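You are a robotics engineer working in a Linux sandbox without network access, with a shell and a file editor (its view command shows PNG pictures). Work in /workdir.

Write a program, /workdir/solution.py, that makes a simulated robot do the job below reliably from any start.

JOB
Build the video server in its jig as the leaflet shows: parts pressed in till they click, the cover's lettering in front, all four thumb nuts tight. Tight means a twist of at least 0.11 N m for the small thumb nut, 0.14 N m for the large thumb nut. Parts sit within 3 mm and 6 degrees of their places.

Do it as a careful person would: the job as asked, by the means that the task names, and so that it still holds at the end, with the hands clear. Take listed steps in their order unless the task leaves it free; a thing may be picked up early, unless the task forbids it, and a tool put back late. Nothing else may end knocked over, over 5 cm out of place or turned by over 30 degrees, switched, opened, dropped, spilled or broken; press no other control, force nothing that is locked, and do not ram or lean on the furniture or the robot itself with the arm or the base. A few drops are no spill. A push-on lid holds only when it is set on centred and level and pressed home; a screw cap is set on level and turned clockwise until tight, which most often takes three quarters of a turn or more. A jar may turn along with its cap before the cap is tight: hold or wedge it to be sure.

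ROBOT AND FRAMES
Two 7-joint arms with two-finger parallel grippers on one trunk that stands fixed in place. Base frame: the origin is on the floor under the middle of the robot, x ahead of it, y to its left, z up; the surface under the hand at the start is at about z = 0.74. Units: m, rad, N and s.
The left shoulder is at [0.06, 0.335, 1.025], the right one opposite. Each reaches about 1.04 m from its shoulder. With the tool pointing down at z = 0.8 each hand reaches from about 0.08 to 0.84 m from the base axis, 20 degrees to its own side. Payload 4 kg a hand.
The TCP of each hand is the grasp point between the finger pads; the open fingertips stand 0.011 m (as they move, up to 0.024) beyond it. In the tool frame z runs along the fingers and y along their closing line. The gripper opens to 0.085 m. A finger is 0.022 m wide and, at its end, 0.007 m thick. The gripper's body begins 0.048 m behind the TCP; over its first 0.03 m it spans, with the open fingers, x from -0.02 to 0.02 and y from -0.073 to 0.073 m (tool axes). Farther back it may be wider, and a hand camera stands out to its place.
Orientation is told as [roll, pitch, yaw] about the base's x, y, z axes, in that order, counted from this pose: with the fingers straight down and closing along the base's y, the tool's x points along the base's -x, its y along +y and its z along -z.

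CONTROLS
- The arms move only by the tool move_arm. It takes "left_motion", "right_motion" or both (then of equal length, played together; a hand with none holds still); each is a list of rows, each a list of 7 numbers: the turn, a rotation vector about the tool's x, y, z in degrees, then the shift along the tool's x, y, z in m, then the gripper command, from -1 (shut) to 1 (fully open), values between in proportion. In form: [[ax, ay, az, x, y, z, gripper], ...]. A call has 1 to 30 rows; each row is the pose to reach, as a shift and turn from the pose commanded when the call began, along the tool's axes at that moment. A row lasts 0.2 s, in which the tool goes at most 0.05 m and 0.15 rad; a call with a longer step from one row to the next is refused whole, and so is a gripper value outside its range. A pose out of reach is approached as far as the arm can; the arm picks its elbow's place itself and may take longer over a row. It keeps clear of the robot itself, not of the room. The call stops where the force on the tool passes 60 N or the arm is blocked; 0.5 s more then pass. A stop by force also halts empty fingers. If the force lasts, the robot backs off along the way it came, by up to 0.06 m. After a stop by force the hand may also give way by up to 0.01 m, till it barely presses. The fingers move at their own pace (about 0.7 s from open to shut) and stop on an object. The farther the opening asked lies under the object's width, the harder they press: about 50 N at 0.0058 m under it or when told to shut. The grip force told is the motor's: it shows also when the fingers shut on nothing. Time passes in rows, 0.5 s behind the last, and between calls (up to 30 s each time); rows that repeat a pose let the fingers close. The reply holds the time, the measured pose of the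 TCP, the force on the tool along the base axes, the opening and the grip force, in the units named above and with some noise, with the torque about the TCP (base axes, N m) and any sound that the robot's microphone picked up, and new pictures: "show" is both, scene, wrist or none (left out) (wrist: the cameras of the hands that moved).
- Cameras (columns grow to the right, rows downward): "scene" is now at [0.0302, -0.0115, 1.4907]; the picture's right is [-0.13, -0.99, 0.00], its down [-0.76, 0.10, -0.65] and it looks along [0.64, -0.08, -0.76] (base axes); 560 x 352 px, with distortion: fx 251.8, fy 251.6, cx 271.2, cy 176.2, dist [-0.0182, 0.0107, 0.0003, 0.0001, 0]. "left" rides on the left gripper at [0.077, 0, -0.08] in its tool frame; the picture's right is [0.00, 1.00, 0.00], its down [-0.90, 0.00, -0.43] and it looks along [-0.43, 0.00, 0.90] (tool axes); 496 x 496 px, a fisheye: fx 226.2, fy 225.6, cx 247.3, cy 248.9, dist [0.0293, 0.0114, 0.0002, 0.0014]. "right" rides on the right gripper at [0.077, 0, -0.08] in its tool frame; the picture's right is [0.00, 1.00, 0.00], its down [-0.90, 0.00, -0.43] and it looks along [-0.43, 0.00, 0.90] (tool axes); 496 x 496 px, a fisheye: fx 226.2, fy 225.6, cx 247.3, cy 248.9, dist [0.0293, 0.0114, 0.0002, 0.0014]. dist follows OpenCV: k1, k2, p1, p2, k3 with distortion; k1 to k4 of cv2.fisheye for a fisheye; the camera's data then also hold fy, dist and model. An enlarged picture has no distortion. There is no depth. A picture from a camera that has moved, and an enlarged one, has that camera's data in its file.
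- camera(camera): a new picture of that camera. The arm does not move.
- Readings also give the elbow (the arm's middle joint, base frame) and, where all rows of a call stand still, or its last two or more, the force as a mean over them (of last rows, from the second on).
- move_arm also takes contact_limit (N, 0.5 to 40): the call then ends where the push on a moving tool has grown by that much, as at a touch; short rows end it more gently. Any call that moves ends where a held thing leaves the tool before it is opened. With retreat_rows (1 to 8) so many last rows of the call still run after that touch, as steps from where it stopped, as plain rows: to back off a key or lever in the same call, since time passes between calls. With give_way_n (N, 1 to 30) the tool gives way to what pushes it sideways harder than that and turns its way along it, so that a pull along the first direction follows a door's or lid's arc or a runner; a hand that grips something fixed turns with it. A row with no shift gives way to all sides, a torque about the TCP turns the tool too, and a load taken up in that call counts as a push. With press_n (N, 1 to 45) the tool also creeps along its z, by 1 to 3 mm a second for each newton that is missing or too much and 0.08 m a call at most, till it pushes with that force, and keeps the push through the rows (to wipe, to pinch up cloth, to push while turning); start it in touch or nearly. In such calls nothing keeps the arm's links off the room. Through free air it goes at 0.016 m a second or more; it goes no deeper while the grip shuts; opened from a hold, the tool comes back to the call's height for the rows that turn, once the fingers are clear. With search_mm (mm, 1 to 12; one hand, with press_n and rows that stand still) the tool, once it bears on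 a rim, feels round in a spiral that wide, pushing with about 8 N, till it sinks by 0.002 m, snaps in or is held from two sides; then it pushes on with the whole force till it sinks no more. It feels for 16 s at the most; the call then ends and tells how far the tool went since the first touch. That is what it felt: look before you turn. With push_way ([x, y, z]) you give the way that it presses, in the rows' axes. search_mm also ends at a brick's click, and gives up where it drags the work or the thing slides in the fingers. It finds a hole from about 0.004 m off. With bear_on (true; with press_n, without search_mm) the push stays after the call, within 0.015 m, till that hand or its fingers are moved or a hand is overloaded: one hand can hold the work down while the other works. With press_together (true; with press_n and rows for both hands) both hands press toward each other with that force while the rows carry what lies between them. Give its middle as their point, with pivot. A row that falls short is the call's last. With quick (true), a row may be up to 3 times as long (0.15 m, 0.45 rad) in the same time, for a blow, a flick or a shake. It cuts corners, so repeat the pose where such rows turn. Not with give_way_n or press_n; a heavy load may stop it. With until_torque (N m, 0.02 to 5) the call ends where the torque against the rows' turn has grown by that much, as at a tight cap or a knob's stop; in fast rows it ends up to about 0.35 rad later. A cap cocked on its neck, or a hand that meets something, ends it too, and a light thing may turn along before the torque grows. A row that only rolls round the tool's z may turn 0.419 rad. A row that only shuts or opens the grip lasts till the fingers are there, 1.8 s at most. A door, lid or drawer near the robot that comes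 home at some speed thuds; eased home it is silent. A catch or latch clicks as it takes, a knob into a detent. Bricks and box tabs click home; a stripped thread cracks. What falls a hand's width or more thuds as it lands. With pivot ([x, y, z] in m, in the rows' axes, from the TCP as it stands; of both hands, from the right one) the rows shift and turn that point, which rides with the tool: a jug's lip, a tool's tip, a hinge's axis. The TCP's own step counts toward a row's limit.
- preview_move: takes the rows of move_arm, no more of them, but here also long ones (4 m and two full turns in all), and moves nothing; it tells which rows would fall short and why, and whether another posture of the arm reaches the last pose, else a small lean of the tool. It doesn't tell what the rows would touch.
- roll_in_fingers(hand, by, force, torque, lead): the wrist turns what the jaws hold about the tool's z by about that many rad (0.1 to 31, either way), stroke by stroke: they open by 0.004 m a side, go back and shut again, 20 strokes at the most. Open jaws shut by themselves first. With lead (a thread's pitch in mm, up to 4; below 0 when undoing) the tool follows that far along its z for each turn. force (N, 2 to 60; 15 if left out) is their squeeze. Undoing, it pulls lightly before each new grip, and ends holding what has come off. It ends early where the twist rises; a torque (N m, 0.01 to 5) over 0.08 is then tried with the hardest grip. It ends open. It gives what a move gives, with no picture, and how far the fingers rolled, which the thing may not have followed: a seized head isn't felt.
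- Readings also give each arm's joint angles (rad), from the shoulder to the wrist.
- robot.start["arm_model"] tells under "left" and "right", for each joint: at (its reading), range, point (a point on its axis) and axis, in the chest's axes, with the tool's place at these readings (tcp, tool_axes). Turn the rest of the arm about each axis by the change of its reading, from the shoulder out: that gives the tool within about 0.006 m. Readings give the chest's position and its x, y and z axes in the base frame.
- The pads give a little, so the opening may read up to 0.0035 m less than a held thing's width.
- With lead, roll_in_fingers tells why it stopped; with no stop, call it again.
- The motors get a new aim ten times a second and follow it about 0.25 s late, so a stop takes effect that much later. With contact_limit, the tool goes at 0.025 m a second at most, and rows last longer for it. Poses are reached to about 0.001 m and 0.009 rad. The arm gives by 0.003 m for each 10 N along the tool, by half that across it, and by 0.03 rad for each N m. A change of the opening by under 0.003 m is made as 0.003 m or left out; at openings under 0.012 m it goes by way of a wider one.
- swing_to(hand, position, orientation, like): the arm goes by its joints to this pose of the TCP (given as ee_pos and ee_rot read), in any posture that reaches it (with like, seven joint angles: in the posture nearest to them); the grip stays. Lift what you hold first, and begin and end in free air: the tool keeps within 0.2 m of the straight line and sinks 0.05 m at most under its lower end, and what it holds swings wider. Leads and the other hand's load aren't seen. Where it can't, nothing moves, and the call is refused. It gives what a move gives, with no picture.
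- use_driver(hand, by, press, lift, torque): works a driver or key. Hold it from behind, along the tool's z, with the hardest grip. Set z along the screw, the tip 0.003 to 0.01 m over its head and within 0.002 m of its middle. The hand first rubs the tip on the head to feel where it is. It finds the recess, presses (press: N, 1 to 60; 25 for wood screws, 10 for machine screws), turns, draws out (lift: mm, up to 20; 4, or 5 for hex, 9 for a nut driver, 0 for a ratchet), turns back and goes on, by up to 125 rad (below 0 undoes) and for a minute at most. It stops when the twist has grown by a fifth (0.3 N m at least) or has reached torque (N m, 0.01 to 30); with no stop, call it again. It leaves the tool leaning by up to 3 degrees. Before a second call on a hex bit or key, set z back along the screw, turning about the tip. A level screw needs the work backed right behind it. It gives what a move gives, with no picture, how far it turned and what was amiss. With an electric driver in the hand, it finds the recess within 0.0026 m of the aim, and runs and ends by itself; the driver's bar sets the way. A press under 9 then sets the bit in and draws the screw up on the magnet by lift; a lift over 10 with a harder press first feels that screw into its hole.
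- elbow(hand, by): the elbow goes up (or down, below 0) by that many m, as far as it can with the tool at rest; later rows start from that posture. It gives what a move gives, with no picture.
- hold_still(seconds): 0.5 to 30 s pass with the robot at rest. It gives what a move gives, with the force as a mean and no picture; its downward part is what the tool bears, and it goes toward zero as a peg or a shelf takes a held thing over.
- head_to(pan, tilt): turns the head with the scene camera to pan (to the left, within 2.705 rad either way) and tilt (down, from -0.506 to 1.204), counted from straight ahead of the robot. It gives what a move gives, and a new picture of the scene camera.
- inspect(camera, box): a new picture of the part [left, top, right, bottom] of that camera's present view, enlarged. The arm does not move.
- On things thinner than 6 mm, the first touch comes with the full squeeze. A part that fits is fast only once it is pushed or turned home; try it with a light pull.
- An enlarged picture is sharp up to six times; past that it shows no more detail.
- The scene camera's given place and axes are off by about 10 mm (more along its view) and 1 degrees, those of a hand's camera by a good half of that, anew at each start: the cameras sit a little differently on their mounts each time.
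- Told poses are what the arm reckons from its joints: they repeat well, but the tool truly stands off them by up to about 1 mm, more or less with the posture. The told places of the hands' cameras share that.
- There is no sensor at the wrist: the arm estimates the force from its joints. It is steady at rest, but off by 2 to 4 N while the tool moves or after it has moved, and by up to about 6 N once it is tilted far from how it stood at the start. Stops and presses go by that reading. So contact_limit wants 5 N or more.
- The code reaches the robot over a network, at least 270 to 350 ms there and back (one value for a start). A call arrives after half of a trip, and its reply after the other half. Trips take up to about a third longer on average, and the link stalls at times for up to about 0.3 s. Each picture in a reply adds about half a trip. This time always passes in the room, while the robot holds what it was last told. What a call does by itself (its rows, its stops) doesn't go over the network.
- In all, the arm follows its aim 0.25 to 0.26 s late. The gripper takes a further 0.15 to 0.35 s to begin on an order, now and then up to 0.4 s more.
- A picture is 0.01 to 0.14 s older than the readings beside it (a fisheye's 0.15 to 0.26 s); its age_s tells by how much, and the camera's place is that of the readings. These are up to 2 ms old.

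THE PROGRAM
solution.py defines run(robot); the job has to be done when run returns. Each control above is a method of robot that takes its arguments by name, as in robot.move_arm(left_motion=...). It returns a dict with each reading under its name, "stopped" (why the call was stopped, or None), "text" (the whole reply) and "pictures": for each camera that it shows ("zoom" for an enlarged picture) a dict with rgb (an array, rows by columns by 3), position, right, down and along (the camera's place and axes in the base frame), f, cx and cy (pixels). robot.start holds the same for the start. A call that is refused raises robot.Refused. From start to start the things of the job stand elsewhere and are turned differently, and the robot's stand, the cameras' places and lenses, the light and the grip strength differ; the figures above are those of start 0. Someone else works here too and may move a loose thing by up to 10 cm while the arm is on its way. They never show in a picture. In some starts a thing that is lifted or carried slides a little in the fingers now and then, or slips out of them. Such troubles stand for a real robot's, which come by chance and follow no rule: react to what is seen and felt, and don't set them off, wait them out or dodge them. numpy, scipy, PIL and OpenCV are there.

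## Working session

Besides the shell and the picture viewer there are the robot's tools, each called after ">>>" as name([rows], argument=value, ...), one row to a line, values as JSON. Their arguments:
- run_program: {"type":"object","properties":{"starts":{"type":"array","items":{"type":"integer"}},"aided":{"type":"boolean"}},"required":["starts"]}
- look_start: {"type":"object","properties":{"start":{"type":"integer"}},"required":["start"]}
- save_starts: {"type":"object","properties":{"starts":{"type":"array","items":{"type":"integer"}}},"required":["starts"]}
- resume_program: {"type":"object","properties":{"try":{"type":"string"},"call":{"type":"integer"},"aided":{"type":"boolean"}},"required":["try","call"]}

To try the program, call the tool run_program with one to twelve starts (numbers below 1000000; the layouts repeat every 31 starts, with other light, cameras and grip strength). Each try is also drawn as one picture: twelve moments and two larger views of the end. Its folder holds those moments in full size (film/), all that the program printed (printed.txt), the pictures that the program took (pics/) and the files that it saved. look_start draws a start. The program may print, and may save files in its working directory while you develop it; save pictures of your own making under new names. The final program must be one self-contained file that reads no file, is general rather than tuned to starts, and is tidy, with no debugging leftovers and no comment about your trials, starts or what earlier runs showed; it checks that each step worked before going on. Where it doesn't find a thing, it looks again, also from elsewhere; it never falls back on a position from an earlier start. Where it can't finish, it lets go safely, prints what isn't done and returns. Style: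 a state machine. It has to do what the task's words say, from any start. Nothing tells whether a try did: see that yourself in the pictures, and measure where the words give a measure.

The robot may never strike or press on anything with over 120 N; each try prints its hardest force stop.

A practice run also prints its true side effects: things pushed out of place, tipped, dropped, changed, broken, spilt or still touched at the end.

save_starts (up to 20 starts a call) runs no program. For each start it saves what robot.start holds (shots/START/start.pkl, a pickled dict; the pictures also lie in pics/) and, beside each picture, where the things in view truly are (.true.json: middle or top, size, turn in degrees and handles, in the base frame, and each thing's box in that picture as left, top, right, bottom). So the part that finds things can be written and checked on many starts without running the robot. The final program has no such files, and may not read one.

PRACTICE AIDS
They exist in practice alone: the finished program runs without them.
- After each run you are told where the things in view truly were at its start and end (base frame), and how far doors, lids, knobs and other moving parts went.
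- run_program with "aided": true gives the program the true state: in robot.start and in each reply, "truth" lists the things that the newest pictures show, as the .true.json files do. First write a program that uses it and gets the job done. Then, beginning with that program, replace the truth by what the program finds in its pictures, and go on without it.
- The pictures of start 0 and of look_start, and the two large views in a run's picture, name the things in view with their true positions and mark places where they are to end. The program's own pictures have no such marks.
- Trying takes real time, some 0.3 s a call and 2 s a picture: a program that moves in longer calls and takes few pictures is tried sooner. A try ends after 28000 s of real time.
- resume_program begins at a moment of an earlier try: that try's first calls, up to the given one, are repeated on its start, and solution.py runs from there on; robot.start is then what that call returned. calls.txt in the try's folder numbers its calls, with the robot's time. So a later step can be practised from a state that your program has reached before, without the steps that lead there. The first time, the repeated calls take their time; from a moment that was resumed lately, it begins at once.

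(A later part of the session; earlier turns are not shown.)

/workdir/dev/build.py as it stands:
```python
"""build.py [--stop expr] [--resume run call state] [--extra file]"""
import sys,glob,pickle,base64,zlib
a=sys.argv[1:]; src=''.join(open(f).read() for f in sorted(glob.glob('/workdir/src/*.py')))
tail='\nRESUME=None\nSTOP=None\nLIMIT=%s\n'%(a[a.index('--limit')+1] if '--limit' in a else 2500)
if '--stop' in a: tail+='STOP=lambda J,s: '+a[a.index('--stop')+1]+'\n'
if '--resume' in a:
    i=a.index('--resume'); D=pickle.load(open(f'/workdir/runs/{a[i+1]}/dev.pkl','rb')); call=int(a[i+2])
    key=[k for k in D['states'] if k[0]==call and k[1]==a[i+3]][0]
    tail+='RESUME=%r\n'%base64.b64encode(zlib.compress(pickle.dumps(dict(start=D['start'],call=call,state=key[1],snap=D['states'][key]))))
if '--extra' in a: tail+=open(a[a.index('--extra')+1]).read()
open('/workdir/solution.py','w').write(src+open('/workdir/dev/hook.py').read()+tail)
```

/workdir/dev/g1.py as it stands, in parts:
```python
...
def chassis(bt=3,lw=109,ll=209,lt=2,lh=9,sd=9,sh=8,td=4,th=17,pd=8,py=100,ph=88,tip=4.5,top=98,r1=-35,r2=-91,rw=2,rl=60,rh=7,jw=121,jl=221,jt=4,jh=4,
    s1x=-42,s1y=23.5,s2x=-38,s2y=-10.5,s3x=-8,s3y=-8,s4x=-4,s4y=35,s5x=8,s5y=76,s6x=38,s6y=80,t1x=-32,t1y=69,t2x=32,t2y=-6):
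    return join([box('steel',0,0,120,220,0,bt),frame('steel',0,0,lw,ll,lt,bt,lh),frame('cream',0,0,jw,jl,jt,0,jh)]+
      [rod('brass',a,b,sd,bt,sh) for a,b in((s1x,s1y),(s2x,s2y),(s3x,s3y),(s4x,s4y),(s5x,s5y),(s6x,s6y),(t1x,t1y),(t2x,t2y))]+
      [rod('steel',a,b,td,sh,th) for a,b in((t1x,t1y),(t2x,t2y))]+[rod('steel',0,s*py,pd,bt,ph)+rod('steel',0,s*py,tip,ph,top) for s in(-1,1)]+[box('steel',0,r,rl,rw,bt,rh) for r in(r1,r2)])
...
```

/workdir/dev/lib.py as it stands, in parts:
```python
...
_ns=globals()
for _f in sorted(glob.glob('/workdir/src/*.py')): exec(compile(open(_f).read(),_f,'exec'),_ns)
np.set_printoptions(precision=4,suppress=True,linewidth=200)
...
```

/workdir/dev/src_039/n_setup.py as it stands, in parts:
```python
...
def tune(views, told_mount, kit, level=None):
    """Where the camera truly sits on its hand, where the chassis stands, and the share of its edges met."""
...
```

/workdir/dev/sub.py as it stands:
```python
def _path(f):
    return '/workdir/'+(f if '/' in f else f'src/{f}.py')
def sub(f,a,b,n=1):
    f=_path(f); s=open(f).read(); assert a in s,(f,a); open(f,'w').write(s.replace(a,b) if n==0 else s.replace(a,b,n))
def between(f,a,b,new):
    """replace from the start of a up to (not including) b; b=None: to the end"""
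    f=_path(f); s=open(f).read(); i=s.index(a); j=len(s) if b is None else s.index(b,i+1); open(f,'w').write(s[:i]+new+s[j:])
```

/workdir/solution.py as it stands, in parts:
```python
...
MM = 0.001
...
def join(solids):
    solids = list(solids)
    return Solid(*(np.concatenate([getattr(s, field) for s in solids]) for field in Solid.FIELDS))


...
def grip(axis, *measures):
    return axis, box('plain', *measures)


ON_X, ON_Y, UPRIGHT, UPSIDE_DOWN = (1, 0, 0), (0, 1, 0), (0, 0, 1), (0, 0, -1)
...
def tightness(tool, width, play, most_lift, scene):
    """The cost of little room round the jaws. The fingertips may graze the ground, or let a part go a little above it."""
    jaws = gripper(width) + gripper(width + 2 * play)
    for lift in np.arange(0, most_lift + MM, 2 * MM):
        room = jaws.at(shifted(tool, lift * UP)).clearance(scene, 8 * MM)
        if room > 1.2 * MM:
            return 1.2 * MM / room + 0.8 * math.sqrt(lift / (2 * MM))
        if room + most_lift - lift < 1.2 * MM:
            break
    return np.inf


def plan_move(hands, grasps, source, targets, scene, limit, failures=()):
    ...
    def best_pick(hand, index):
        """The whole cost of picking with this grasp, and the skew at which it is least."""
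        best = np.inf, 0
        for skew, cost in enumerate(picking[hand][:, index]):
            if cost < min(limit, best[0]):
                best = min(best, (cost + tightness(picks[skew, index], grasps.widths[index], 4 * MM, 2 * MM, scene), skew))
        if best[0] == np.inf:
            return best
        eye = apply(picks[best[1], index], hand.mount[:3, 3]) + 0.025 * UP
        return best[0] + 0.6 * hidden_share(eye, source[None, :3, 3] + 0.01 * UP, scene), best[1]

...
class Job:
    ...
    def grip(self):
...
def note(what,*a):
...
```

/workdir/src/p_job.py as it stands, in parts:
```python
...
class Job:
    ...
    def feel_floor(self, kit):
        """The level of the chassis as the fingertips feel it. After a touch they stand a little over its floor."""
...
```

```bash
cd /workdir && for s in 13 14 16 0 8 2; do echo "--- $s"; grep -v '# cost\|== ' runs/040_start$s/log.txt | grep -E "short| off |TROUBLE|heard|server slid|# slid|NONE" | grep -v "roll_in\|click\|snap" | cut -c1-170 | head -12; done; grep -n -B8 -A6 "TROUBLE the disk cage" runs/040_start16/log.txt | grep -v "# cost" | cut -c1-170
```

```text
--- 13
[29 69s]     off left 14 [-0.42 -2.27  0.25 -0.04  0.15 -0.18] F [0.8 1.4 0.1] w 0.0853 0.1
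[116 312s] !! TROUBLE the small thumb nut has moved
[129 338s] !! TROUBLE the small thumb nut is not where it was
[131 349s]     off right 9 [ 0.29 -1.65  2.13 -0.05 -0.37 -0.07] F [-2.9 -0.6 -0.9] w 0.0513 0.1
[360 993s]     off left 14 [-2.84 -0.32 -0.81 -0.41 -0.27  0.06] F [1.  0.5 0.3] w 0.0082 0.3
[441 1163s]     off right 6 [ 1.36  0.16  2.72  0.35 -0.48 -0.03] F [-1.1  1.4 -0.1] w 0.0357 0.0
[484 1240s]     off right 14 [ 1.5   1.11  1.43  0.14  0.07 -0.31] F [-0.9  0.5 -3. ] w 0.015 50.6
[514 1312s] # server slid 0.0 0.0 [-14.   -14.     0.    -0.    -0.   -42.32]
--- 14
[4 10s]     off right 8 [-0.23  2.07 -0.87 -0.21  0.19  0.28] F [ 1.1  0.8 -1.2] w 0.0853 0.0
[286 804s] # slid 0.7258 0.732 [-0.08  0.63 -0.67  4.84  6.07  5.29]
[332 904s] # slid 0.6283 0.6174 [  0.15   0.33  -0.66 -33.94   3.75  -0.05]
[346 944s]     off left 14 [-2.79  0.39 -1.48 -0.01 -0.18  0.46] F [-0.3 -1.5  0.4] w 0.0081 0.1
[498 1251s] # server slid 0.0 0.0 [-14.   -14.     0.    -0.     0.   -42.32]
[503 1266s]     off left 22 [ 0.9   0.36  5.   -0.33 -0.16 -0.09] F [-0.2  0.1  1.6] w 0.0136 37.2
[503 1266s]     short left [ 0.9   0.36  5.   -0.33 -0.16 -0.09] [0.696, 0.922, 0.236, 0.995, -0.325, 1.185, -2.016] margin 1.0
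[505 1269s]     off left 2 [-0.6  -0.9  -3.6   0.4  -0.11  0.01] F [-0.7 -1.7 -1.6] w 0.0192 0.1
--- 16
[98 274s]     off right 13 [-0.68  0.69 -3.05 -0.29  0.53  0.01] F [0.9 1.8 0.9] w 0.0853 0.0
[204 576s]     off left 12 [-0.95  1.57 -2.22 -0.11 -0.02  0.22] F [-2.5  1.9  0.4] w 0.0209 0.6
[205 581s]     off left 12 [ 1.45 -0.93  1.48 -0.14  0.09 -0.3 ] F [-0.5  2.1 -0.1] w 0.0211 0.0
[452 1199s] !! TROUBLE the disk cage does not seem to be in its place
[525 1355s]     off left 8 [ 0.55 -1.58 -2.21  0.15  0.41 -0.02] F [-2.2  1.  -0.3] w 0.008 0.1
[539 1383s] # server slid 0.0 0.0 [-14.   -14.    -0.    -0.    -0.   -42.33]
--- 0
[80 203s]     off right 10 [-0.1   2.29 -1.51  0.34  0.29  0.13] F [-0.3  1.1 -1.8] w 0.0848 0.0
[87 248s]     off left 11 [-0.98  1.2  -2.21  0.14  0.29  0.23] F [ 1.8 -0.1  0.8] w 0.0848 0.0
[239 746s] !! TROUBLE the power block has moved
[384 1076s] # slid 0.6836 0.6883 [ 0.1   0.04  0.49  0.3   2.87 -1.55]
[522 1362s] # server slid 0.0 0.0 [-14.   -14.     0.     0.     0.   -42.32]
--- 8
[60 133s]     off right 9 [ 0.56  1.52 -1.69  0.11  0.39  0.04] F [-2.4 -0.3  3.2] w 0.0853 0.0
[369 1014s]     off right 14 [ 0.59  0.75  2.83 -0.01 -0.08 -0.01] F [-1.2 -0.3  2. ] w 0.0508 0.0
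[378 1040s] !! TROUBLE the hand did not get through: stopped in row 4 (right hand): the held thing left the tool; the commanded pose is now the measured one
[505 1330s]     off right 12 [ 0.66 -0.04  2.4  -0.14 -0.4  -0.03] F [ 0.  -1.9 -0.3] w 0.0357 0.0
[511 1342s]     off right 11 [-1.05 -0.51  1.99  0.23 -0.04 -0.07] F [ 2.5 -0.9 -1.7] w 0.0149 43.4
[576 1469s] # server slid 0.0 0.0 [-14.  -14.    0.    0.    0.  -42.3]
--- 2
[87 247s]     off left 12 [-0.84  0.99 -2.83  0.04  0.4   0.  ] F [ 0.5 -0.7  1.9] w 0.0851 0.0
[364 949s] !! TROUBLE the small thumb nut has moved
[380 982s] !! TROUBLE the fingers missed the small thumb nut
[381 983s]     off right 1 [-1.4   0.9  -1.9  -0.   -0.    0.11] F [ 0.07 -0.44  1.53] w 0.0227 0.0
[391 1000s] !! TROUBLE the small thumb nut is not where it was
[435 1100s] !! TROUBLE the fingers missed the small thumb nut
[436 1101s]     off right 1 [ 0.8  -1.1  -2.1  -0.01  0.06 -0.  ] F [0.38 0.78 3.03] w 0.0227 0.1
[478 1208s] !! TROUBLE the small thumb nut is not where it was
[808 1988s]     off right 14 [ 0.83  0.37 -2.74 -0.2  -0.12 -0.08] F [1.1 0.7 1. ] w 0.04 39.7
[823 2028s]     off right 13 [1.82 0.25 1.97 0.18 0.03 0.08] F [1.4 0.9 1.7] w 0.0448 0.1
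[924 2233s] # server slid 0.0 0.0 [-14.   -14.     0.    -0.     0.   -42.33]
[927 2245s]     off left 22 [ 0.67  0.97  5.22 -0.44  0.04 -0.19] F [0.  1.2 4. ] w 0.0136 40.9
315-[445 1189s] # down disk cage [ 0.62 -0.3  -0.18  0.    0.   -0.01] F [0.6 0.6 0.5] w 0.0
316-[446 1191s] # pressed 15 [ 0.    0.1  -0.1   0.11 -0.4  -0.  ] F [-0.53 -0.34 12.51] w 0.0
317-[447 1193s] # pressed 27 [-0.1   0.2  -0.3   0.17 -0.8   0.11] F [-2.96 -1.55 26.1 ] w 0.0
318-[448 1195s]     move_arm {'press_n': 37, 'push_way': [-0.07, -0.2, 0.98]}  {'heard': 'snap'}
319-[448 1195s] # pressed 37 [-0.4  -0.2  -1.3   0.17 -1.03  0.23] F [-4.32 -2.85 36.31] w 0.0
320-[449 1196s] # pressed 0 [-0.3  -0.1  -1.1   0.17 -0.8   0.23] F [0.4 0.9 0.6] w 0.0
321-[450 1197s] == check disk cage
322-[452 1199s] # check disk cage 0.65 [ 0.27 -0.02 -0.6  -0.77 -0.13  0.07] err [ 0.42  0.49 -1.11] tilt 1/0
323:[452 1199s] !! TROUBLE the disk cage does not seem to be in its place
324-[452 1199s] == recover disk cage
325-[455 1203s] # server 0.66 [ 1.11  0.82  0.   -0.   -0.    0.44]
326-[455 1203s] == locate disk cage
327-[461 1212s] # recognise disk cage 1.17/0.84 1.13/0.85 0.98/0.94 err [ 0.56  0.39 -0.4 ] tilt 0/0
328-[461 1212s] == judge disk cage
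329-[461 1212s] == secure disk cage
```

```bash
cd /workdir && for s in 13 14 16 0 8 2; do echo -n "$s: "; grep "# check" runs/040_start$s/log.txt | sed 's/.*# check //' | awk '{for(i=1;i<=NF;i++) if($i~/^[01]\.[0-9]+$/){printf "%s=%s ", substr($(i-1),1,4), $i; break}}'; echo; done;  for s in 13 14 16 0 8 2; do echo -n "$s: "; grep "# pressed" runs/040_start$s/log.txt | awk '{printf "%s ", $5}'; echo; done
```

```text
13: boar=0.67 nut=0.83 nut=0.78 nut=0.85 nut=0.77 bloc=0.86 card=0.72 modu=0.73 sink=0.78 fan=0.79 cage=0.69 disk=0.86 disk=0.86 disk=0.77 cove=0.68 nut=0.72 nut=0.67 nut=0.69 nut=0.7 
14: boar=0.74 nut=0.74 nut=0.81 nut=0.83 nut=0.76 bloc=0.83 card=0.73 modu=0.75 sink=0.72 sink=0.92 fan=0.79 cage=0.76 disk=0.82 disk=0.66 cove=0.71 nut=0.74 nut=0.7 nut=0.78 nut=0.73 
16: boar=0.76 nut=0.76 nut=0.85 nut=0.87 nut=0.81 bloc=0.86 card=0.77 modu=0.76 sink=0.77 fan=0.88 cage=0.73 cage=0.65 disk=0.87 disk=0.89 disk=0.81 cove=0.71 nut=0.82 nut=0.74 nut=0.86 nut=0.72 
0: boar=0.74 nut=0.87 nut=0.68 nut=0.82 nut=0.78 bloc=0.86 card=0.77 modu=0.75 sink=0.72 fan=0.82 cage=0.71 cage=0.61 disk=0.86 disk=0.79 cove=0.69 nut=0.78 nut=0.73 nut=0.81 nut=0.73 
8: boar=0.71 nut=0.75 nut=0.81 nut=0.81 nut=0.78 bloc=0.83 card=0.72 modu=0.77 sink=0.75 fan=0.83 cage=0.75 disk=0.76 disk=0.88 disk=0.83 cove=0.69 nut=0.85 nut=0.74 nut=0.86 nut=0.75 
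2: boar=0.73 nut=0.75 nut=0.82 nut=0.89 nut=0.8 bloc=0.88 card=0.71 modu=0.81 sink=0.77 sink=0.93 fan=0.79 cage=0.73 disk=0.81 disk=0.89 disk=0.75 cove=0.71 nut=0.77 nut=0.75 nut=0.8 nut=0.66 
13: 14 24 0 14 24 34 0 14 24 34 0 14 24 0 14 0 14 24 34 45 0 14 24 34 45 0 15 27 0 14 0 
14: 14 24 37.5 0 14 24 37.5 0 14 24 32.6 0 14 24 37.9 0 15 27 37 0 14 24 37.8 0 14 24 37.3 0 14 24 0 14 24 0 
16: 14 24 34 0 14 24 34 0 14 24 36.7 0 14 24 34 0 14 24 0 14 24 34 41.1 0 15 27 37 0 14 24 34 41.8 0 15 27 0 14 24 0 
0: 14 24 34 0 14 24 34 0 14 24 34 0 14 24 0 14 24 34 0 14 24 34 45 0 15 27 37 0 14 24 0 14 24 0 
8: 14 0 14 24 34 0 14 24 34 0 14 24 0 14 24 0 14 24 34 0 14 24 34 43.7 0 15 27 0 14 24 34 0 
2: 14 24 0 14 24 34 0 14 24 36.0 0 14 24 34 40.6 0 15 27 37 0 14 24 34 0 14 24 34 40.5 0 14 24 34 40.8 0 15 27 0 14 24 34 0 
```

```bash
cd /workdir && cat src/a_geom.py src/b_solid.py src/c_cam.py
```

```text
"""Builds the video server in its jig, in the order of the leaflet.

Every part is a small solid model. The hand cameras find a part by its colours and
measure it by fitting the model's edges to enlarged pictures. Grasps are chosen from
a few per part by reach and clearance. A state machine takes each part through
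find, grip, carry, seat and check, and goes back a state wherever a check fails.
"""
import functools
import math

import cv2
import numpy as np
from scipy.optimize import least_squares
from scipy.spatial.transform import Rotation

MM = 0.001
UP = np.array([0.0, 0.0, 1.0])
TOOL_DOWN = np.diag([-1.0, 1.0, -1.0])


# ---------------------------------------------------------------- poses

def unit(v):
    v = np.asarray(v, float)
    return v / (np.linalg.norm(v, axis=-1, keepdims=True) + 1e-20)


def turn(vector):
    return Rotation.from_rotvec(vector).as_matrix()


def turn_of(matrix):
    return Rotation.from_matrix(matrix[:3, :3]).as_rotvec()


def pose(position=(0, 0, 0), rotation=None):
    T = np.eye(4)
    T[:3, 3] = position
    if rotation is not None:
        T[:3, :3] = rotation
    return T


def spin(angle, axis=UP):
    return pose(rotation=turn(np.asarray(axis, float) * angle))


def inverse(T):
    return np.linalg.inv(T)


def apply(T, points):
    return np.asarray(points, float) @ T[:3, :3].T + T[:3, 3]


def shifted(T, shift):
    """The pose moved along the base's axes."""
    return pose(T[:3, 3] + shift, T[:3, :3])


def nudged(T, step):
    """The pose shifted by step[:3] and turned about its own origin by step[3:], in base axes."""
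    return pose(T[:3, 3] + step[:3], turn(step[3:]) @ T[:3, :3])


def offset(T, reference):
    """The step that nudged() needs to bring reference to T."""
    return np.r_[T[:3, 3] - reference[:3, 3], turn_of(T[:3, :3] @ reference[:3, :3].T)]


def gap(A, B):
    """Distance and angle between two poses."""
    step = offset(A, B)
    return np.linalg.norm(step[:3]), np.linalg.norm(step[3:])


def wrap(angle):
    return (angle + math.pi) % (2 * math.pi) - math.pi


def swing_between(a, b):
    """Rotation vector of the shortest turn from direction a to direction b."""
    axis = np.cross(a, b)
    return unit(axis + [1e-9, 0, 0]) * math.atan2(np.linalg.norm(axis), np.dot(a, b))


def tool_rotation(yaw, lean=(0, 0, 0)):
    return turn(lean) @ turn(UP * yaw) @ TOOL_DOWN


def yaw_and_lean(T):
    lean = swing_between(-UP, T[:3, 2])
    flat = turn(-lean) @ T[:3, :3] @ TOOL_DOWN
    return math.atan2(flat[1, 0], flat[0, 0]), lean


# ---------------------------------------------------------------- solids

class Solid:
    """Boxes and upright cylinders, each with its own axes and a paint."""

    FIELDS = ('centre', 'half', 'axes', 'round', 'paint')

    def __init__(self, centre, half, axes, round, paint):
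        self.centre, self.half, self.axes, self.round, self.paint = centre, half, axes, round, paint

    def __add__(self, other):
        return join([self, other])

    def __getitem__(self, chosen):
        return Solid(*(getattr(self, field)[chosen] for field in self.FIELDS))

    def __len__(self):
        return len(self.centre)

    def at(self, T):
        return Solid(apply(T, self.centre), self.half, T[:3, :3] @ self.axes, self.round, self.paint)

    def corners(self):
        signs = np.array([[x, y, z] for x in (-1, 1) for y in (-1, 1) for z in (-1, 1)])
        return (self.centre[:, None] + (signs * self.half[:, None]) @ self.axes.transpose(0, 2, 1)).reshape(-1, 3)

    def extent(self, normals):
        """How far each piece reaches from its centre along each of its own row of normals."""
        reach = np.abs(normals @ self.axes) * self.half[:, None]
        flat = np.where(self.round[:, None], np.hypot(reach[..., 0], reach[..., 1]), reach[..., 0] + reach[..., 1])
        return flat + reach[..., 2]

    def clearance(self, other, enough=0.03):
        """The least distance to the other solid, by separating axes; below 0 where they overlap."""
        mine, theirs = (np.einsum('mij,mj->mi', np.abs(s.axes), s.half) for s in (self, other))
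        close = np.abs(self.centre[:, None] - other.centre) < mine[:, None] + theirs + enough
        first, second = np.nonzero(close.all(2))
        if not len(first):
            return enough
        a, b = self[first], other[second]
        apart = (b.centre - a.centre)[:, None]
        axes_a, axes_b = a.axes.transpose(0, 2, 1), b.axes.transpose(0, 2, 1)
        crossed = np.cross(axes_a[:, :, None], axes_b[:, None]).reshape(-1, 9, 3)
        normals = unit(np.concatenate([axes_a, axes_b, crossed, apart, apart * [1, 1, 0]], 1) + 1e-7)
        spaces = np.abs((normals * apart).sum(2)) - a.extent(normals) - b.extent(normals)
        return min(enough, spaces.max(1).min())

    def cast(self, origin, rays):
        """For each ray the distance to the first piece, that piece (-1 for none) and its normal."""
        depth, piece, normal = np.full(len(rays), np.inf), np.full(len(rays), -1), np.zeros((len(rays), 3))
        toward = self.centre - origin
        miss = np.square(toward).sum(1) - np.square(rays @ toward.T)
        ray, hit = np.nonzero(miss < np.square(self.half).sum(1))
        start = np.einsum('mi,mij->mj', -toward, self.axes)[hit]
        way = np.einsum('ni,nij->nj', rays[ray], self.axes[hit]) + 1e-12
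        half, is_round = self.half[hit], self.round[hit]
        enter, leave = (-np.sign(way) * half - start) / way, (np.sign(way) * half - start) / way
        a, b = np.square(way[:, :2]).sum(1), (way[:, :2] * start[:, :2]).sum(1)
        room = b ** 2 - a * (np.square(start[:, :2]).sum(1) - half[:, 0] ** 2)
        root = np.sqrt(np.maximum(room, 0))
        enter[is_round, :2] = ((-b - root) / a)[is_round, None]
        leave[is_round, :2] = ((-b + root) / a)[is_round, None]
        first = enter.max(1)
        met = np.nonzero((first < leave.min(1)) & (first > 0))[0]
        met = met[np.argsort(-first[met])]
        face = enter[met].argmax(1)
        local = -np.sign(way[met]) * np.eye(3)[face]
        curved = is_round[met] & (face < 2)
        local[curved] = unit((start[met] + first[met, None] * way[met]) * [1, 1, 0])[curved]
        depth[ray[met]], piece[ray[met]] = first[met], hit[met]
        normal[ray[met]] = np.einsum('nij,nj->ni', self.axes[hit[met]], local)
        return depth, piece, normal

    def edges(self, eye, spacing):
        """Points along the edges and outlines, with their directions and their pieces."""
        points, ways, owners = [], [], []
        for index, (centre, half, axes) in enumerate(zip(self.centre, self.half, self.axes)):
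            local, lines = (eye - centre) @ axes, []
            facing = np.abs(local) > half
            if self.round[index]:
                angles = np.linspace(0, 2 * math.pi, max(12, int(6.3 * half[0] / spacing)), endpoint=False)
                ring = np.stack([np.cos(angles), np.sin(angles), 0 * angles], 1)
                for end in (1, -1) if half[2] > 0.2 * MM else (np.sign(local[2]),):
                    lines.append((ring * half + end * half * UP, np.cross(UP, ring)))
                away = max(math.hypot(local[0], local[1]), half[0])
                for angle in math.atan2(local[1], local[0]) + np.array([-1, 1]) * math.acos(half[0] / away):
                    lines.append(_line(half * [math.cos(angle), math.sin(angle), 0], 2, half[2], spacing))
            else:
                for along, (a, b) in enumerate(((1, 2), (0, 2), (0, 1))):
                    for side_a, side_b in ((1, 1), (1, -1), (-1, 1), (-1, -1)):
                        faces = [k for k, side in ((a, side_a), (b, side_b)) if facing[k] and local[k] * side > 0]
                        if any(half[a + b - k] > 0.2 * MM for k in faces):
                            middle = np.zeros(3)
                            middle[[a, b]] = side_a * half[a], side_b * half[b]
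                            lines.append(_line(middle, along, half[along], spacing))
            for where, way in lines:
                points.append(centre + where @ axes.T)
                ways.append(way @ axes.T)
                owners.append(np.full(len(where), index))
        return np.concatenate(points), np.concatenate(ways), np.concatenate(owners)


def _line(middle, along, half, spacing):
    count = int(2 * half / spacing + 0.4)
    way = np.tile(np.eye(3)[along], (count, 1))
    return middle + way * ((np.arange(count) + 0.5) / max(count, 1) * 2 - 1)[:, None] * half, way


def join(solids):
    solids = list(solids)
    return Solid(*(np.concatenate([getattr(s, field) for s in solids]) for field in Solid.FIELDS))


def box(paint, x, y, size_x, size_y, bottom, top, is_round=False):
    """All measures of the models are in mm."""
    return Solid(np.array([[x, y, (bottom + top) / 2]]) * MM, np.array([[size_x, size_y, top - bottom]]) * MM / 2,
                 np.eye(3)[None], np.array([is_round]), np.array([paint], dtype='U8'))


def rod(paint, x, y, diameter, bottom, top):
    return box(paint, x, y, diameter, diameter, bottom, top, True)


def frame(paint, x, y, size_x, size_y, wall, bottom, top):
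    """Four walls round an opening of this size."""
    return join([box(paint, x + s * (size_x + wall) / 2, y, wall, size_y + 2 * wall, bottom, top) for s in (-1, 1)]
                + [box(paint, x, y + s * (size_y + wall) / 2, size_x, wall, bottom, top) for s in (-1, 1)])


# ---------------------------------------------------------------- pictures

def camera_pose(data):
    axes = np.array([data['right'], data['down'], data['along']], float).T
    return pose(data['position'], Rotation.from_matrix(axes).as_matrix())


class View:
    """An enlarged picture, which is a pinhole view, with the hand as it stood."""

    def __init__(self, data, told, tool=None, hand=None, cast=1.0):
        self.rgb = np.asarray(data['rgb'])
        self.f, self.centre = data['f'], np.array([data['cx'], data['cy']], float)
        self.pose, self.told, self.tool, self.hand, self.cast = told, told, tool, hand, cast
        self.size = np.array(self.rgb.shape[1::-1])
        self._smoothed = {}

    def smooth(self, width):
        width = round(width * 2 + 0.4) / 2
        if width not in self._smoothed:
            self._smoothed[width] = cv2.GaussianBlur(self.rgb.astype(np.float32), (0, 0), width)
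        return self._smoothed[width]

    def project(self, points):
        local = (np.asarray(points) - self.pose[:3, 3]) @ self.pose[:3, :3]
        return self.centre + self.f * local[..., :2] / np.maximum(local[..., 2:], 1e-3)

    def rays(self, pixels):
        flat = (np.asarray(pixels, float) - self.centre) / self.f
        return unit(np.concatenate([flat, np.ones_like(flat[..., :1])], -1) @ self.pose[:3, :3].T)

    def on_level(self, pixels, z):
        rays = self.rays(pixels)
        return self.pose[:3, 3] + rays * (z - self.pose[2, 3]) / np.minimum(rays[..., 2:], -0.02)

    def holds(self, pixels, border=2):
        return np.all((pixels >= border) & (pixels <= self.size - 1 - border), axis=-1)
```

```bash
cd /workdir && cat src/d_parts.py src/e_fit.py; awk 'length>120{print FILENAME": "FNR": "length}' src/*.py; python -m pyflakes --version
```

```text
# ---------------------------------------------------------------- the kit and the gripper

def spot(x, y, z):
    return pose(np.array([x, y, z]) * MM)


def both(make):
    return make(1) + make(-1)


class Kind:
    """A kind of part, modelled as it stands in the server, with the origin under its middle.

    turns: in how many ways round it fits. grips: boxes with the axis along which the jaws may close on them.
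    rests: the part's own directions that may point up when it lies loose.
    """

    def __init__(self, name, solid, turns=1, grips=(), rests=((0, 0, 1),)):
        self.name, self.solid, self.turns, self.grips = name, solid, turns, grips
        self.rests = np.array(rests, float)
        corners = solid.corners()
        self.middle = (corners.min(0) + corners.max(0)) / 2
        self.size = np.ptp(corners, axis=0)
        self.radius = np.linalg.norm(self.size) / 2

    def alike(self, T):
        """The poses that count the same as T."""
        return [T @ spin(2 * math.pi * k / self.turns) for k in range(self.turns)]

    def habit(self, T):
        """How much likelier than others this way to lie is: the first of the rests is the usual one."""
        return 0.12 * (abs(T[2, :3] @ self.rests[0]) if self.rests[0, 2] == 0 else max(T[2, 2], 0)) ** 4

    def apart(self, A, B):
        """Distance and angle between two poses of the part."""
        return min((gap(T @ pose(self.middle), B @ pose(self.middle)) for T in self.alike(A)), key=lambda g: g[1])


def grip(axis, *measures):
    return axis, box('plain', *measures)


ON_X, ON_Y, UPRIGHT, UPSIDE_DOWN = (1, 0, 0), (0, 1, 0), (0, 0, 1), (0, 0, -1)
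STUDS = ((-32, 70), (32, -6))
POSTS = ((0, 100), (0, -100))
STANDOFFS = ((-42, 25), (-38, -10), (-8, -8), (-4, 35), (8, 76), (38, 80)) + STUDS
CHIPS = ((-44, 48, 6, 8), (-18, 48, 6, 6), (-32, 0, 4, 14), (-8, -31, 14, 6), (26, -24, 8, 8), (26, -6, 6, 10),
         (26, 12, 6, 12), (44, -52, 6, 6))
CORNERS = ((16, 16), (16, -16), (-16, 16), (-16, -16))

CHASSIS = Kind('chassis', join(
    [box('plain', 0, 0, 120, 220, 0, 3.3), frame('steel', 0, 0, 108.6, 208.4, 2.4, 3, 9),
     frame('cream', 0, 0, 123, 223, 4.35, 0, 2.8), box('plain', 0, -35, 60, 2, 3, 9), box('plain', 0, -91, 60, 2, 3, 9)]
    + [rod('brass', x, y, 9.5, 3, 10) for x, y in STANDOFFS] + [rod('steel', x, y, 5, 10, 21) for x, y in STUDS]
    + [rod('steel', x, y, 7.25, 3, 86.2) + rod('steel', x, y, 5, 86.2, 96.6) for x, y in POSTS]))

BOARD = Kind('main board', join(
    [box('green', 0, 0, 100, 114, 0, 1.6), frame('black', -42, -14, 3.4, 68.7, 2.5, 1.6, 8.1),
     frame('cream', -8, -43, 36.7, 6.6, 2.5, 1.6, 8.2), frame('white', 8, 41, 29, 17, 2.5, 1.6, 6.5),
     frame('black', -4, 0, 41, 41, 2.5, 1.6, 8), box('steel', -4, 0, 27.7, 27.7, 1.6, 3.5),
     box('steel', 42, 18, 15.6, 63.7, 1.6, 15.7)]
    + [rod('brass', x, y - 35, 10, 1.6, 1.65) + rod('hole', x, y - 35, 5.5, 1.6, 1.7) for x, y in STUDS]
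    + [box('black', *chip, 1.6, 2.4) for chip in CHIPS]),
    grips=[grip(axis, 42, 18, 16, 64, 1.6, 15.6) for axis in (0, 1)]
    + [grip(axis, -4, 0, 46, 46, 1.6, 8) for axis in (0, 1)])


def thumb_nut(name, paint, width, height):
    """The width is that across the flats of the knurl, on which the jaws bear along a narrow strip."""
    top = height - 0.6
    solid = join([rod(paint, 0, 0, width + 0.95, 2.4, top), rod(paint, 0, 0, width - 0.55, top, height),
                  rod(paint, 0, 0, width - 3, 0, 2.4), rod('hole', 0, 0, 5, -0.05, height + 0.05)])
    return Kind(name, solid, turns=12, grips=[grip(1, 0, 0, 2, width, 3, top), grip(2, 0, 0, 8, 8, 0, height)],
                rests=[UPRIGHT, UPSIDE_DOWN, ON_X])


SMALL_NUT, LARGE_NUT = thumb_nut('small thumb nut', 'brass', 15, 11), thumb_nut('large thumb nut', 'steel', 18.6, 12)

POWER = Kind('power block', join([box('yellow', 0, 0, 32, 20, 6, 26), box('black', 0, 0, 28, 16, 0, 6),
                                  both(lambda s: box('black', 9 * s, 0, 1.2, 20.1, 6, 26.05))]),
             turns=2, grips=[grip(axis, 0, 0, 32, 20, 6, 26) for axis in (0, 1)],
             rests=[ON_Y, UPRIGHT, ON_X, UPSIDE_DOWN])

CARD = Kind('network card', join([box('blue', 0, 0, 44, 1.7, 8, 40), box('black', 0, 0, 36, 5.8, 0, 8),
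                                  box('black', 0, 0, 33.8, 10, 20.1, 36.9)]
                                 + [box('black', x, 0, 6, 3.8, 11, 16) for x in (-12, 0, 12)]),
            turns=2, grips=[grip(1, 0, 0, 34, 10, 20, 37), grip(0, 0, 0, 44, 1.7, 8, 40)], rests=[ON_Y, UPRIGHT])

MEMORY = Kind('memory module', join([box('green', 0, 0, 1.2, 68, 0, 30)]
                                    + [box('black', 0, y, 3.1, 12, 9, 26.5) for y in (-24, -8, 8, 24)]),
              turns=2, grips=[grip(0, 0, 0, 3, 60, 9, 27), grip(1, 0, 0, 1.2, 68, 0, 30)], rests=[UPRIGHT, ON_X])

SINK = Kind('heat sink', join([box('steel', 0, 0, 40, 40, 0, 20)]
                              + [box('hole', 0, y, 40.1, 1.6, 3.4, 20.05) for y in np.linspace(-17.6, 17.6, 12)]
                              + [rod('steel', x, y, 3.4, 20, 25) for x, y in CORNERS]),
            turns=2, grips=[grip(axis, 0, 0, 40, 40, 0, 20) for axis in (0, 1)], rests=[UPRIGHT, ON_X, ON_Y, UPSIDE_DOWN])

FAN = Kind('cooling fan', join([box('black', 0, 0, 40, 40, 0, 10), rod('hole', 0, 0, 35, 10, 10.05),
                                rod('cream', 0, 0, 12, 10, 10.1)]
                               + [rod('hole', x, y, 4.5, -0.05, 10.05) for x, y in CORNERS]),
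           turns=4, grips=[grip(1, 0, 0, 40, 40, 0, 10)], rests=[UPRIGHT, UPSIDE_DOWN, ON_X])

CAGE = Kind('disk cage', join([box('teal', 0, 0, 107, 51.7, 0, 4), box('teal', 0, 0, 107, 14.2, 4, 30),
                               both(lambda s: box('teal', 0, 24.35 * s, 107, 3, 4, 30)),
                               both(lambda s: box('teal', 51.9 * s, 0, 3.2, 51.7, 4, 30))]),
            turns=2, grips=[grip(axis, 0, 0, 107, 52, 0, 30) for axis in (1, 2)],
            rests=[UPRIGHT, ON_Y, ON_X, UPSIDE_DOWN])

DISK = Kind('small disk', join([box('steel', 0, 0, 100, 15, 0, 70), box('black', 0, 0, 60, 15.1, 66, 70.1),
                                box('label', 0, 0, 76, 15.1, 49, 60.5), box('white', 0, 0, 76, 15.1, 14, 49)]),
            turns=2, grips=[grip(1, 0, 0, 100, 15, 0, 70), grip(2, 0, 0, 100, 15, 0, 70)],
            rests=[UPRIGHT, ON_Y, ON_X])

COVER = Kind('server cover', join(
    [box('black', 0, 0, 120, 220, 0, 86), box('black', 0, 0, 14.5, 82, 103, 112.5),
     both(lambda s: box('black', 0, 33 * s, 10, 8, 86, 103) + rod('hole', 0, 100 * s, 6.6, 86, 86.05))]
    + [box('hole', x, y, 26, 2.2, 86, 86.05) for x in (-31, 31) for y in range(11, 66, 6)]),
    grips=[grip(0, 0, 0, 14, 80, 103, 113)])

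MAT = box('mat', 75, 0, 310, 740, -8, 0)
TABLE = box('table', 75, 0, 1200, 2000, -50, -8)
LEAFLET = box('print', 0, 0, 10, 520, 0, 335).at(spot(245, 0, -10) @ spin(0.62, ON_Y))
HOLDERS = join([frame('cream', 55, 180, 5, 71, 2.4, 0, 9), frame('cream', 43.5, 260, 37.3, 6.6, 3, 0, 7)]
               + [frame('cream', 155, y, 103.4, 18.6, 2.4, 0, 7) for y in (-260, -320)]
               + [box('cream', 150, y, 80, 6, 0, 10) for y in (5, 55)])
FIXTURES = join([TABLE, MAT, LEAFLET, HOLDERS])


def link(start, end, thickness, width):
    """A bar of the gripper's linkage, between two points (y, z) of the tool's frame."""
    (y0, z0), (y1, z1) = start, end
    length = math.hypot(y1 - y0, z1 - z0)
    bar = box('hand', 0, 0, width, thickness, -0.4 * thickness, length + 0.4 * thickness)
    return bar.at(spot(0, y0, z0) @ spin(math.atan2(y0 - y1, z1 - z0), ON_X))


def tip_depth(opening):
    """How far the fingertips stand beyond the TCP."""
    return 11 * MM + 0.93 * (math.sqrt(57.15 ** 2 - (opening / MM / 2 - 4.7) ** 2) - 42.86) * MM


GRIPPER_BODY = join([box('hand', 0, 0, 40, 50, -62, -48), box('hand', 0, 0, 42, 84, -90, -62),
                     rod('hand', 0, 0, 78, -125, -88), box('hand', -43, 0, 26, 40, -125, -78),
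                     box('hand', 85, 0, 40, 44, -125, -88), box('hand', 62, 0, 50, 92, -180, -122),
                     rod('hand', 0, 0, 96, -340, -125)])


@functools.lru_cache(maxsize=256)
def gripper(opening):
    """The hand in the tool's frame."""
    side, tip = opening / MM / 2, tip_depth(opening) / MM
    pivot, joint = (side + 8.5, tip - 43), (side + 25.5, tip - 49.5)
    crank = np.interp(side, [0, 22, 42.5], [57, 63, 63.5]), np.interp(side, [0, 22, 42.5], [-63, -74, -86])
    finger = join([box('hand', 0, side + 3.5, 22, 7, tip - 37.5, tip),
                   box('hand', 0, side + 10, 14, 7, tip - 45, tip - 6.5), link(pivot, joint, 13, 27),
                   link((13.2, -77), pivot, 12.5, 37), link(joint, crank, 13, 27), link((31, -83), crank, 14, 12)])
    return join([finger, finger.at(spin(math.pi)), GRIPPER_BODY])

# ---------------------------------------------------------------- fitting models to pictures

COLOURS = dict(mat=(124, 142, 155), table=(185, 173, 149), green=(55, 120, 70), black=(50, 48, 48), hole=(12, 12, 12),
               cream=(190, 180, 160), white=(215, 210, 205), brass=(200, 160, 60), yellow=(225, 175, 50),
               blue=(55, 80, 150), teal=(45, 105, 105), steel=(150, 147, 140),
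               label=(50, 100, 85))
TINT_FIRST = np.eye(3) - 0.75 / 3


def expected_step(a, b):
    """Which way the colour changes from paint a to paint b; zero where gloss leaves that open."""
    if a == b or a not in COLOURS or b not in COLOURS:
        return np.zeros(3)
    if 'steel' in (a, b) and not {a, b} & {'hole', 'brass', 'green', 'teal', 'label'}:
        return np.zeros(3)
    return unit(np.subtract(COLOURS[b], COLOURS[a]) @ TINT_FIRST)


def sample(image, pixels):
    flat = pixels.reshape(len(pixels), -1, 2).astype(np.float32)
    values = cv2.remap(image, flat[..., 0], flat[..., 1], cv2.INTER_LINEAR, borderMode=cv2.BORDER_REPLICATE)
    return values.reshape(pixels.shape[:-1] + image.shape[2:])


class Outline:
    """The edges of a model that a view shows, and the steps of colour found across them."""

    def __init__(self, view, solid, T, others=None, spacing=6.0):
        self.view, eye = view, view.pose[:3, 3]
        placed = solid.at(T)
        pixel = np.linalg.norm(placed.centre.mean(0) - eye) / view.f
        points, ways, owners = placed.edges(eye, spacing * pixel)
        pixels = view.project(points)
        along = view.project(points + ways * MM) - pixels
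        keep = view.holds(pixels, 4) & (np.linalg.norm(along, axis=1) > 0.25 * MM / pixel)
        points, ways, owners, pixels = points[keep], ways[keep], owners[keep], pixels[keep]
        across = unit(along[keep])[:, ::-1] * [1, -1]
        scene = placed if others is None else placed + others
        rays = view.rays(np.concatenate([pixels - 0.5 * across, pixels + 0.5 * across]))
        depth, piece, normal = (a.reshape(2, len(points), *a.shape[1:]) for a in scene.cast(eye, rays))
        paint = np.where(piece < 0, 'none', scene.paint[piece])
        ahead = np.linalg.norm(points - eye, axis=1) - depth
        own = ((piece == owners) & (np.abs(ahead) < 6 * pixel)).any(0) & (ahead < 6 * pixel).all(0)
        differs = (paint[0] != paint[1]) | ((normal[0] * normal[1]).sum(1) < 0.8) | (ahead.min(0) < -3 * MM)
        keep = own & differs & (paint != 'hand').all(0) & (placed.paint[owners] != 'plain')
        home = inverse(T)
        self.points, self.ways = apply(home, points[keep]), ways[keep] @ home[:3, :3].T
        self.paints, self.owners = paint[:, keep].T, owners[keep]
        self.pixels, self.across = pixels[keep], across[keep]
        pairs, which = np.unique(self.paints, axis=0, return_inverse=True)
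        self.expected = np.array([expected_step(a, b) for a, b in pairs]).reshape(-1, 3)[which.ravel()]

    def __len__(self):
        return len(self.points)

    def search(self, seen, reach):
        """Looks for steps of colour up to reach pixels to each side, the model standing at seen before the camera."""
        self.pixels = self.locate(seen)
        along = unit(self.locate(seen, self.ways * MM) - self.pixels)
        self.across = along[:, ::-1] * [1, -1]
        stride = max(1.0, reach / 12)
        steps = np.arange(-math.ceil(reach / stride) - 2, math.ceil(reach / stride) + 3) * stride
        grid = (self.pixels[:, None, None] + steps[:, None, None] * self.across[:, None, None]
                + np.array([-2, 0, 2])[:, None] * along[:, None, None])
        colours = sample(self.view.smooth(0.8 * stride), grid).mean(2)
        change = colours[:, 2:] - colours[:, :-2]
        slope = np.linalg.norm(change, axis=2)
        before, middle, after = slope[:, :-2], slope[:, 1:-1], slope[:, 2:]
        contrast = middle / (colours[:, 2:-2].mean(2) + 25)
        weight = np.where((middle >= before) & (middle > after), contrast ** 2 / (contrast ** 2 + 0.1 ** 2), 0)
        weight *= np.clip(1 + 2.5 * (unit(change[:, 1:-1] @ TINT_FIRST) * self.expected[:, None]).sum(2), 0.05, 1)
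        place = steps[2:-2] + 0.5 * stride * (before - after) / np.minimum(before - 2 * middle + after, -1e-6)
        best = np.argsort(-weight, axis=1)[:, :5]
        self.found = np.clip(np.take_along_axis(place, best, 1), -2 * reach, 2 * reach)
        self.weight = np.take_along_axis(weight, best, 1) * self.view.holds(self.pixels)[:, None]

    def locate(self, seen, shift=0.0):
        local = apply(seen, self.points + shift)
        return self.view.centre + self.view.f * local[:, :2] / np.maximum(local[:, 2:], 1e-3)

    def misfit(self, seen, spread):
        """For each point: how far the picture's edge lies off, and how much that counts."""
        apart = self.found - ((self.locate(seen) - self.pixels) * self.across).sum(1)[:, None]
        share = self.weight * np.exp(-0.5 * (apart / spread) ** 2)
        total = share.sum(1) + 1e-9
        return (share * apart).sum(1) / total, total / (total + 0.25), share.max(1)

    def slopes(self, seen):
        """How the points move across their edges as the model is nudged in the camera's axes."""
        local = apply(seen, self.points)
        depth = np.maximum(local[:, 2:], 1e-3)
        push = self.view.f / depth * np.c_[self.across, -(self.across * local[:, :2] / depth).sum(1)]
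        return np.c_[push, np.cross(local - seen[:3, 3], push)]


def adjust(terms, spreads, reach):
    """Least squares on edges. A term is (view, solid, others, place): place(x) gives the poses of camera and
    model for the unknowns x, which start at 0 and have these spreads. Returns x and the share of edges met."""
    spreads = np.asarray(spreads, float)
    x = np.zeros(len(spreads))

    def seen(place, x):
        camera, T = place(x)
        return inverse(camera) @ T

    widths = [reach / 2.2 ** k for k in range(6) if reach / 2.2 ** k > 0.7 * MM] + [0.5 * MM]
    for width in widths:
        outlines = []
        for view, solid, others, place in terms:
            view.pose, T = place(x)
            scale = view.f / np.linalg.norm(T[:3, 3] - view.pose[:3, 3])
            outline = Outline(view, solid, T, others, 6.0 if width < MM else 10.0)
            if len(outline) >= 8:
                outline.search(seen(place, x), max(4.0, 1.3 * width * scale))
                outlines.append((outline, place, max(1.0, 0.5 * width * scale)))
        if not outlines:
            return x, 0.0
        for shrink in (1.0, 1.0, 0.8, 0.8, 0.6, 0.6):
            matrix, vector = np.diag(1 / spreads ** 2), -x / spreads ** 2
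            for outline, place, spread in outlines:
                now = seen(place, x)
                apart, trust, _ = outline.misfit(now, max(0.9, spread * shrink))
                chain = np.stack([offset(seen(place, x + step), now) for step in np.eye(len(x)) * 1e-6], 1) / 1e-6
                slopes = outline.slopes(now) @ chain
                trust = trust * min(1.0, 100 / len(outline)) / spread ** 2
                matrix += slopes.T @ (slopes * trust[:, None])
                vector += slopes.T @ (trust * apart)
            x = x + np.linalg.solve(matrix, vector)
    for view, _, _, place in terms:
        view.pose = place(x)[0]
    met = [outline.misfit(seen(place, x), 1.3 * spread)[2] for outline, place, spread in outlines]
    return x, float(np.concatenate(met).mean())

src/d_parts.py: 98: 122
src/l_plan.py: 139: 122
src/l_plan.py: 175: 123
python3.13: No module named pyflakes
```

```bash
cd /workdir && cat > dev/p.py <<'EOF'
exec(open('/workdir/dev/sub.py').read())
between('a_geom','Every part is a small','"""\nimport functools','''Every part is a small solid model. The hand cameras are first tuned on the chassis. They then find each part by its
colours, and measure it by fitting the model's edges to enlarged pictures. Grasps are chosen by reach and clearance;
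a part that lies the wrong way up is set down and taken anew on its way. A state machine takes each part through
locate, grip, align, insert, press or screw, and check, and measures afresh wherever a check fails.
''')
between('c_cam','    def on_level','    def holds','')
sub('d_parts',"""            turns=2, grips=[grip(axis, 0, 0, 40, 40, 0, 20) for axis in (0, 1)], rests=[UPRIGHT, ON_X, ON_Y, UPSIDE_DOWN])""",
"""            turns=2, grips=[grip(axis, 0, 0, 40, 40, 0, 20) for axis in (0, 1)],
            rests=[UPRIGHT, ON_X, ON_Y, UPSIDE_DOWN])""")
sub('e_fit',"\n# ------","\n\n# ------")
sub('e_fit',"""steel=(150, 147, 140),
               label=(50, 100, 85))""","steel=(150, 147, 140), label=(50, 100, 85))")
sub('e_fit',"""        self.paints, self.owners = paint[:, keep].T, owners[keep]
""","")
sub('e_fit',"np.unique(self.paints, axis=0","np.unique(paint[:, keep].T, axis=0")
sub('l_plan','"""The cost of little room round the jaws. The fingertips may graze the ground, or let a part go a little above it."""','"""The cost of little room round the jaws. The fingertips may graze the ground, or let a part go just over it."""')
sub('l_plan',"""                best = min(best, (cost + tightness(picks[skew, index], grasps.widths[index], 4 * MM, 2 * MM, scene), skew))
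""","""                cost += tightness(picks[skew, index], grasps.widths[index], 4 * MM, 2 * MM, scene)
                best = min(best, (cost, skew))
""")
EOF
python dev/p.py; grep -n "\.owners\|\.paints" src/*.py | head
cat > dev/final.py <<'EOF'
"""final.py [out]: the program without the development notes; lists unused names"""
import glob,re,ast,sys
src=''.join(open(f).read() for f in sorted(glob.glob('/workdir/src/*.py')))
src=''.join(l for l in src.splitlines(True) if not re.match(r'\s*note\(',l)).rstrip('\n')+'\n'
assert 'note(' not in src
tree=ast.parse(src)
loads={n.id for n in ast.walk(tree) if isinstance(n,ast.Name) and isinstance(n.ctx,ast.Load)}|{n.attr for n in ast.walk(tree) if isinstance(n,ast.Attribute) and isinstance(n.ctx,ast.Load)}
for n in ast.walk(tree):
    if isinstance(n,(ast.FunctionDef,ast.ClassDef)) and n.name not in loads and not n.name.startswith('__'): print('unused def',n.name)
    if isinstance(n,ast.Attribute) and isinstance(n.ctx,ast.Store) and n.attr not in loads: print('unused attr',n.attr,n.lineno)
    if isinstance(n,ast.FunctionDef):
        L={m.id for m in ast.walk(n) if isinstance(m,ast.Name) and isinstance(m.ctx,ast.Load)}
        for m in ast.walk(n):
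            if isinstance(m,ast.Name) and isinstance(m.ctx,ast.Store) and m.id not in L and m.id!='_': print('unused local',n.name,m.id)
        for a in n.args.args:
            if a.arg not in L and a.arg!='self': print('unused arg',n.name,a.arg)
for n in tree.body:
    if isinstance(n,ast.Assign):
        for m in ast.walk(n):
            if isinstance(m,ast.Name) and isinstance(m.ctx,ast.Store) and m.id not in loads: print('unused global',m.id)
for i,l in enumerate(src.split('\n')):
    if len(l)>120 or l!=l.rstrip(): print('line',i+1,len(l))
for m in re.finditer(r'\n{4,}|[^\n]\n\n(?:def |class |# ---)',src): print('blank lines',src[:m.end()].count('\n'),repr(src[m.end()-6:m.end()+30]))
open(sys.argv[1] if len(sys.argv)>1 else '/workdir/solution.py','w').write(src); print(src.count('\n'),'lines')
EOF
python dev/final.py /workdir/dev/final_preview.py; sed -n '/^# -* the job/,$p' dev/final_preview.py | grep -n "share\|merit" | head -50
```

```text
blank lines 22 '\n\ndef unit(v):\n    v = np.asarray(v,'
blank lines 98 'class Solid:\n    """Boxes and uprigh'
blank lines 227 '\n\ndef camera_pose(data):\n    axes = '
blank lines 261 '1)\n\n\n\n# ----------------------------'
blank lines 263 '\n\ndef spot(x, y, z):\n    return pose'
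blank lines 554 '))\n\n\n\n# ----------------------------'
blank lines 924 'class Kinematics:\n    """An arm as s'
2046 lines
37:    def accept(self, merit, T, least_merit):
38:        """Takes a find as the part's pose if it has merit enough; else the pose is unknown. Returns which.
40:        Less merit will do for a find at the very place where the part was thought to be."""
42:            if merit > SURE or self.last_place is None:
45:                least_merit = LIKELY
46:        self.pose = T if merit > least_merit else None
183:        """The merit and the pose of what is most like the part in these views."""
223:        share, T = fit([view], part.kind.solid, expected, scene, 3 * MM, HELD, tips)
224:        if share < 0.85 * move.share:
228:            if slid[0] > share + 0.1:
229:                share, T = slid
236:        share, kit = fit([view], server, self.kit, others, 3 * MM, IN_JIG, pivot)
240:            if slid[0] > share + 0.07:
241:                share, kit = slid
242:        moved = kit @ inverse(self.kit) if share > 0.35 else np.eye(4)
296:            _, kit, share = tune(views, hand.told_mount, self.kit)
297:            if share < 0.5:
299:            hand.mount, kit, share = tune(views, hand.told_mount, kit, self.feel_floor(kit))
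317:                merit, T, part = max(finds, key=lambda find: find[0])
319:                if not (part.accept(merit, T, LIKELY) and (merit > PLAIN or self.look_closely(part))):
376:        if hidden_share(apply(hand.pose, hand.mount[:3, 3]), corners, scene) < 0.6:
378:            move.share, T = fit([view], part.kind.solid, part.pose, scene, 3 * MM, LYING)
379:            if move.share < 0.27 or part.kind.apart(T, part.pose)[0] > 4 * MM:
466:        share, T = fit([view], part.kind.solid, part.pose, self.scene(part), 3 * MM, GUIDED)
468:        if share < 0.45 or not self.in_seat(part):
```

```bash
cd /workdir && cat > dev/p.py <<'EOF'
exec(open('/workdir/dev/sub.py').read())
sub('p_job',"""            hand.mount, kit, share = tune(views, hand.told_mount, kit, self.feel_floor(kit))
            note('tuned', hand.name, kit, share)
""","""            hand.mount, kit, _ = tune(views, hand.told_mount, kit, self.feel_floor(kit))
            note('tuned', hand.name, kit)
""")
sub('p_job',"""                share, T = slid
""","""                T = slid[1]
""")
sub('p_job','else the pose is unknown. Returns which.','and tells so; else the pose is unknown.')
sub('p_job','if it has merit enough; and tells so;','if it has merit enough, and tells so;')
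sub('dev/final.py',"assert 'note(' not in src","src=re.sub(r'\\n{4,}','\\n\\n\\n',src)\nassert 'note(' not in src")
sub('dev/final.py',"r'\\n{4,}|[^\\n]\\n\\n(?:def |class |# ---)'","r'\\n{4,}|[^\\n]\\n\\n(?:# ---)'")
EOF
python dev/p.py; python dev/final.py dev/final_preview.py; python dev/build.py --limit 4000; sed -n 37,48p src/p_job.py
```

```text
2044 lines
        return apply(self.pose, self.kind.middle)

    def accept(self, merit, T, least_merit):
        """Takes a find as the part's pose if it has merit enough, and tells so; else the pose is unknown.

        Less merit will do for a find at the very place where the part was thought to be."""
        if T is not None:
            if merit > SURE or self.last_place is None:
                self.last_place = apply(T, self.kind.middle)
            if self.pose is not None and self.kind.apart(T, self.pose)[0] < 3 * MM:
                least_merit = LIKELY
        self.pose = T if merit > least_merit else None
```

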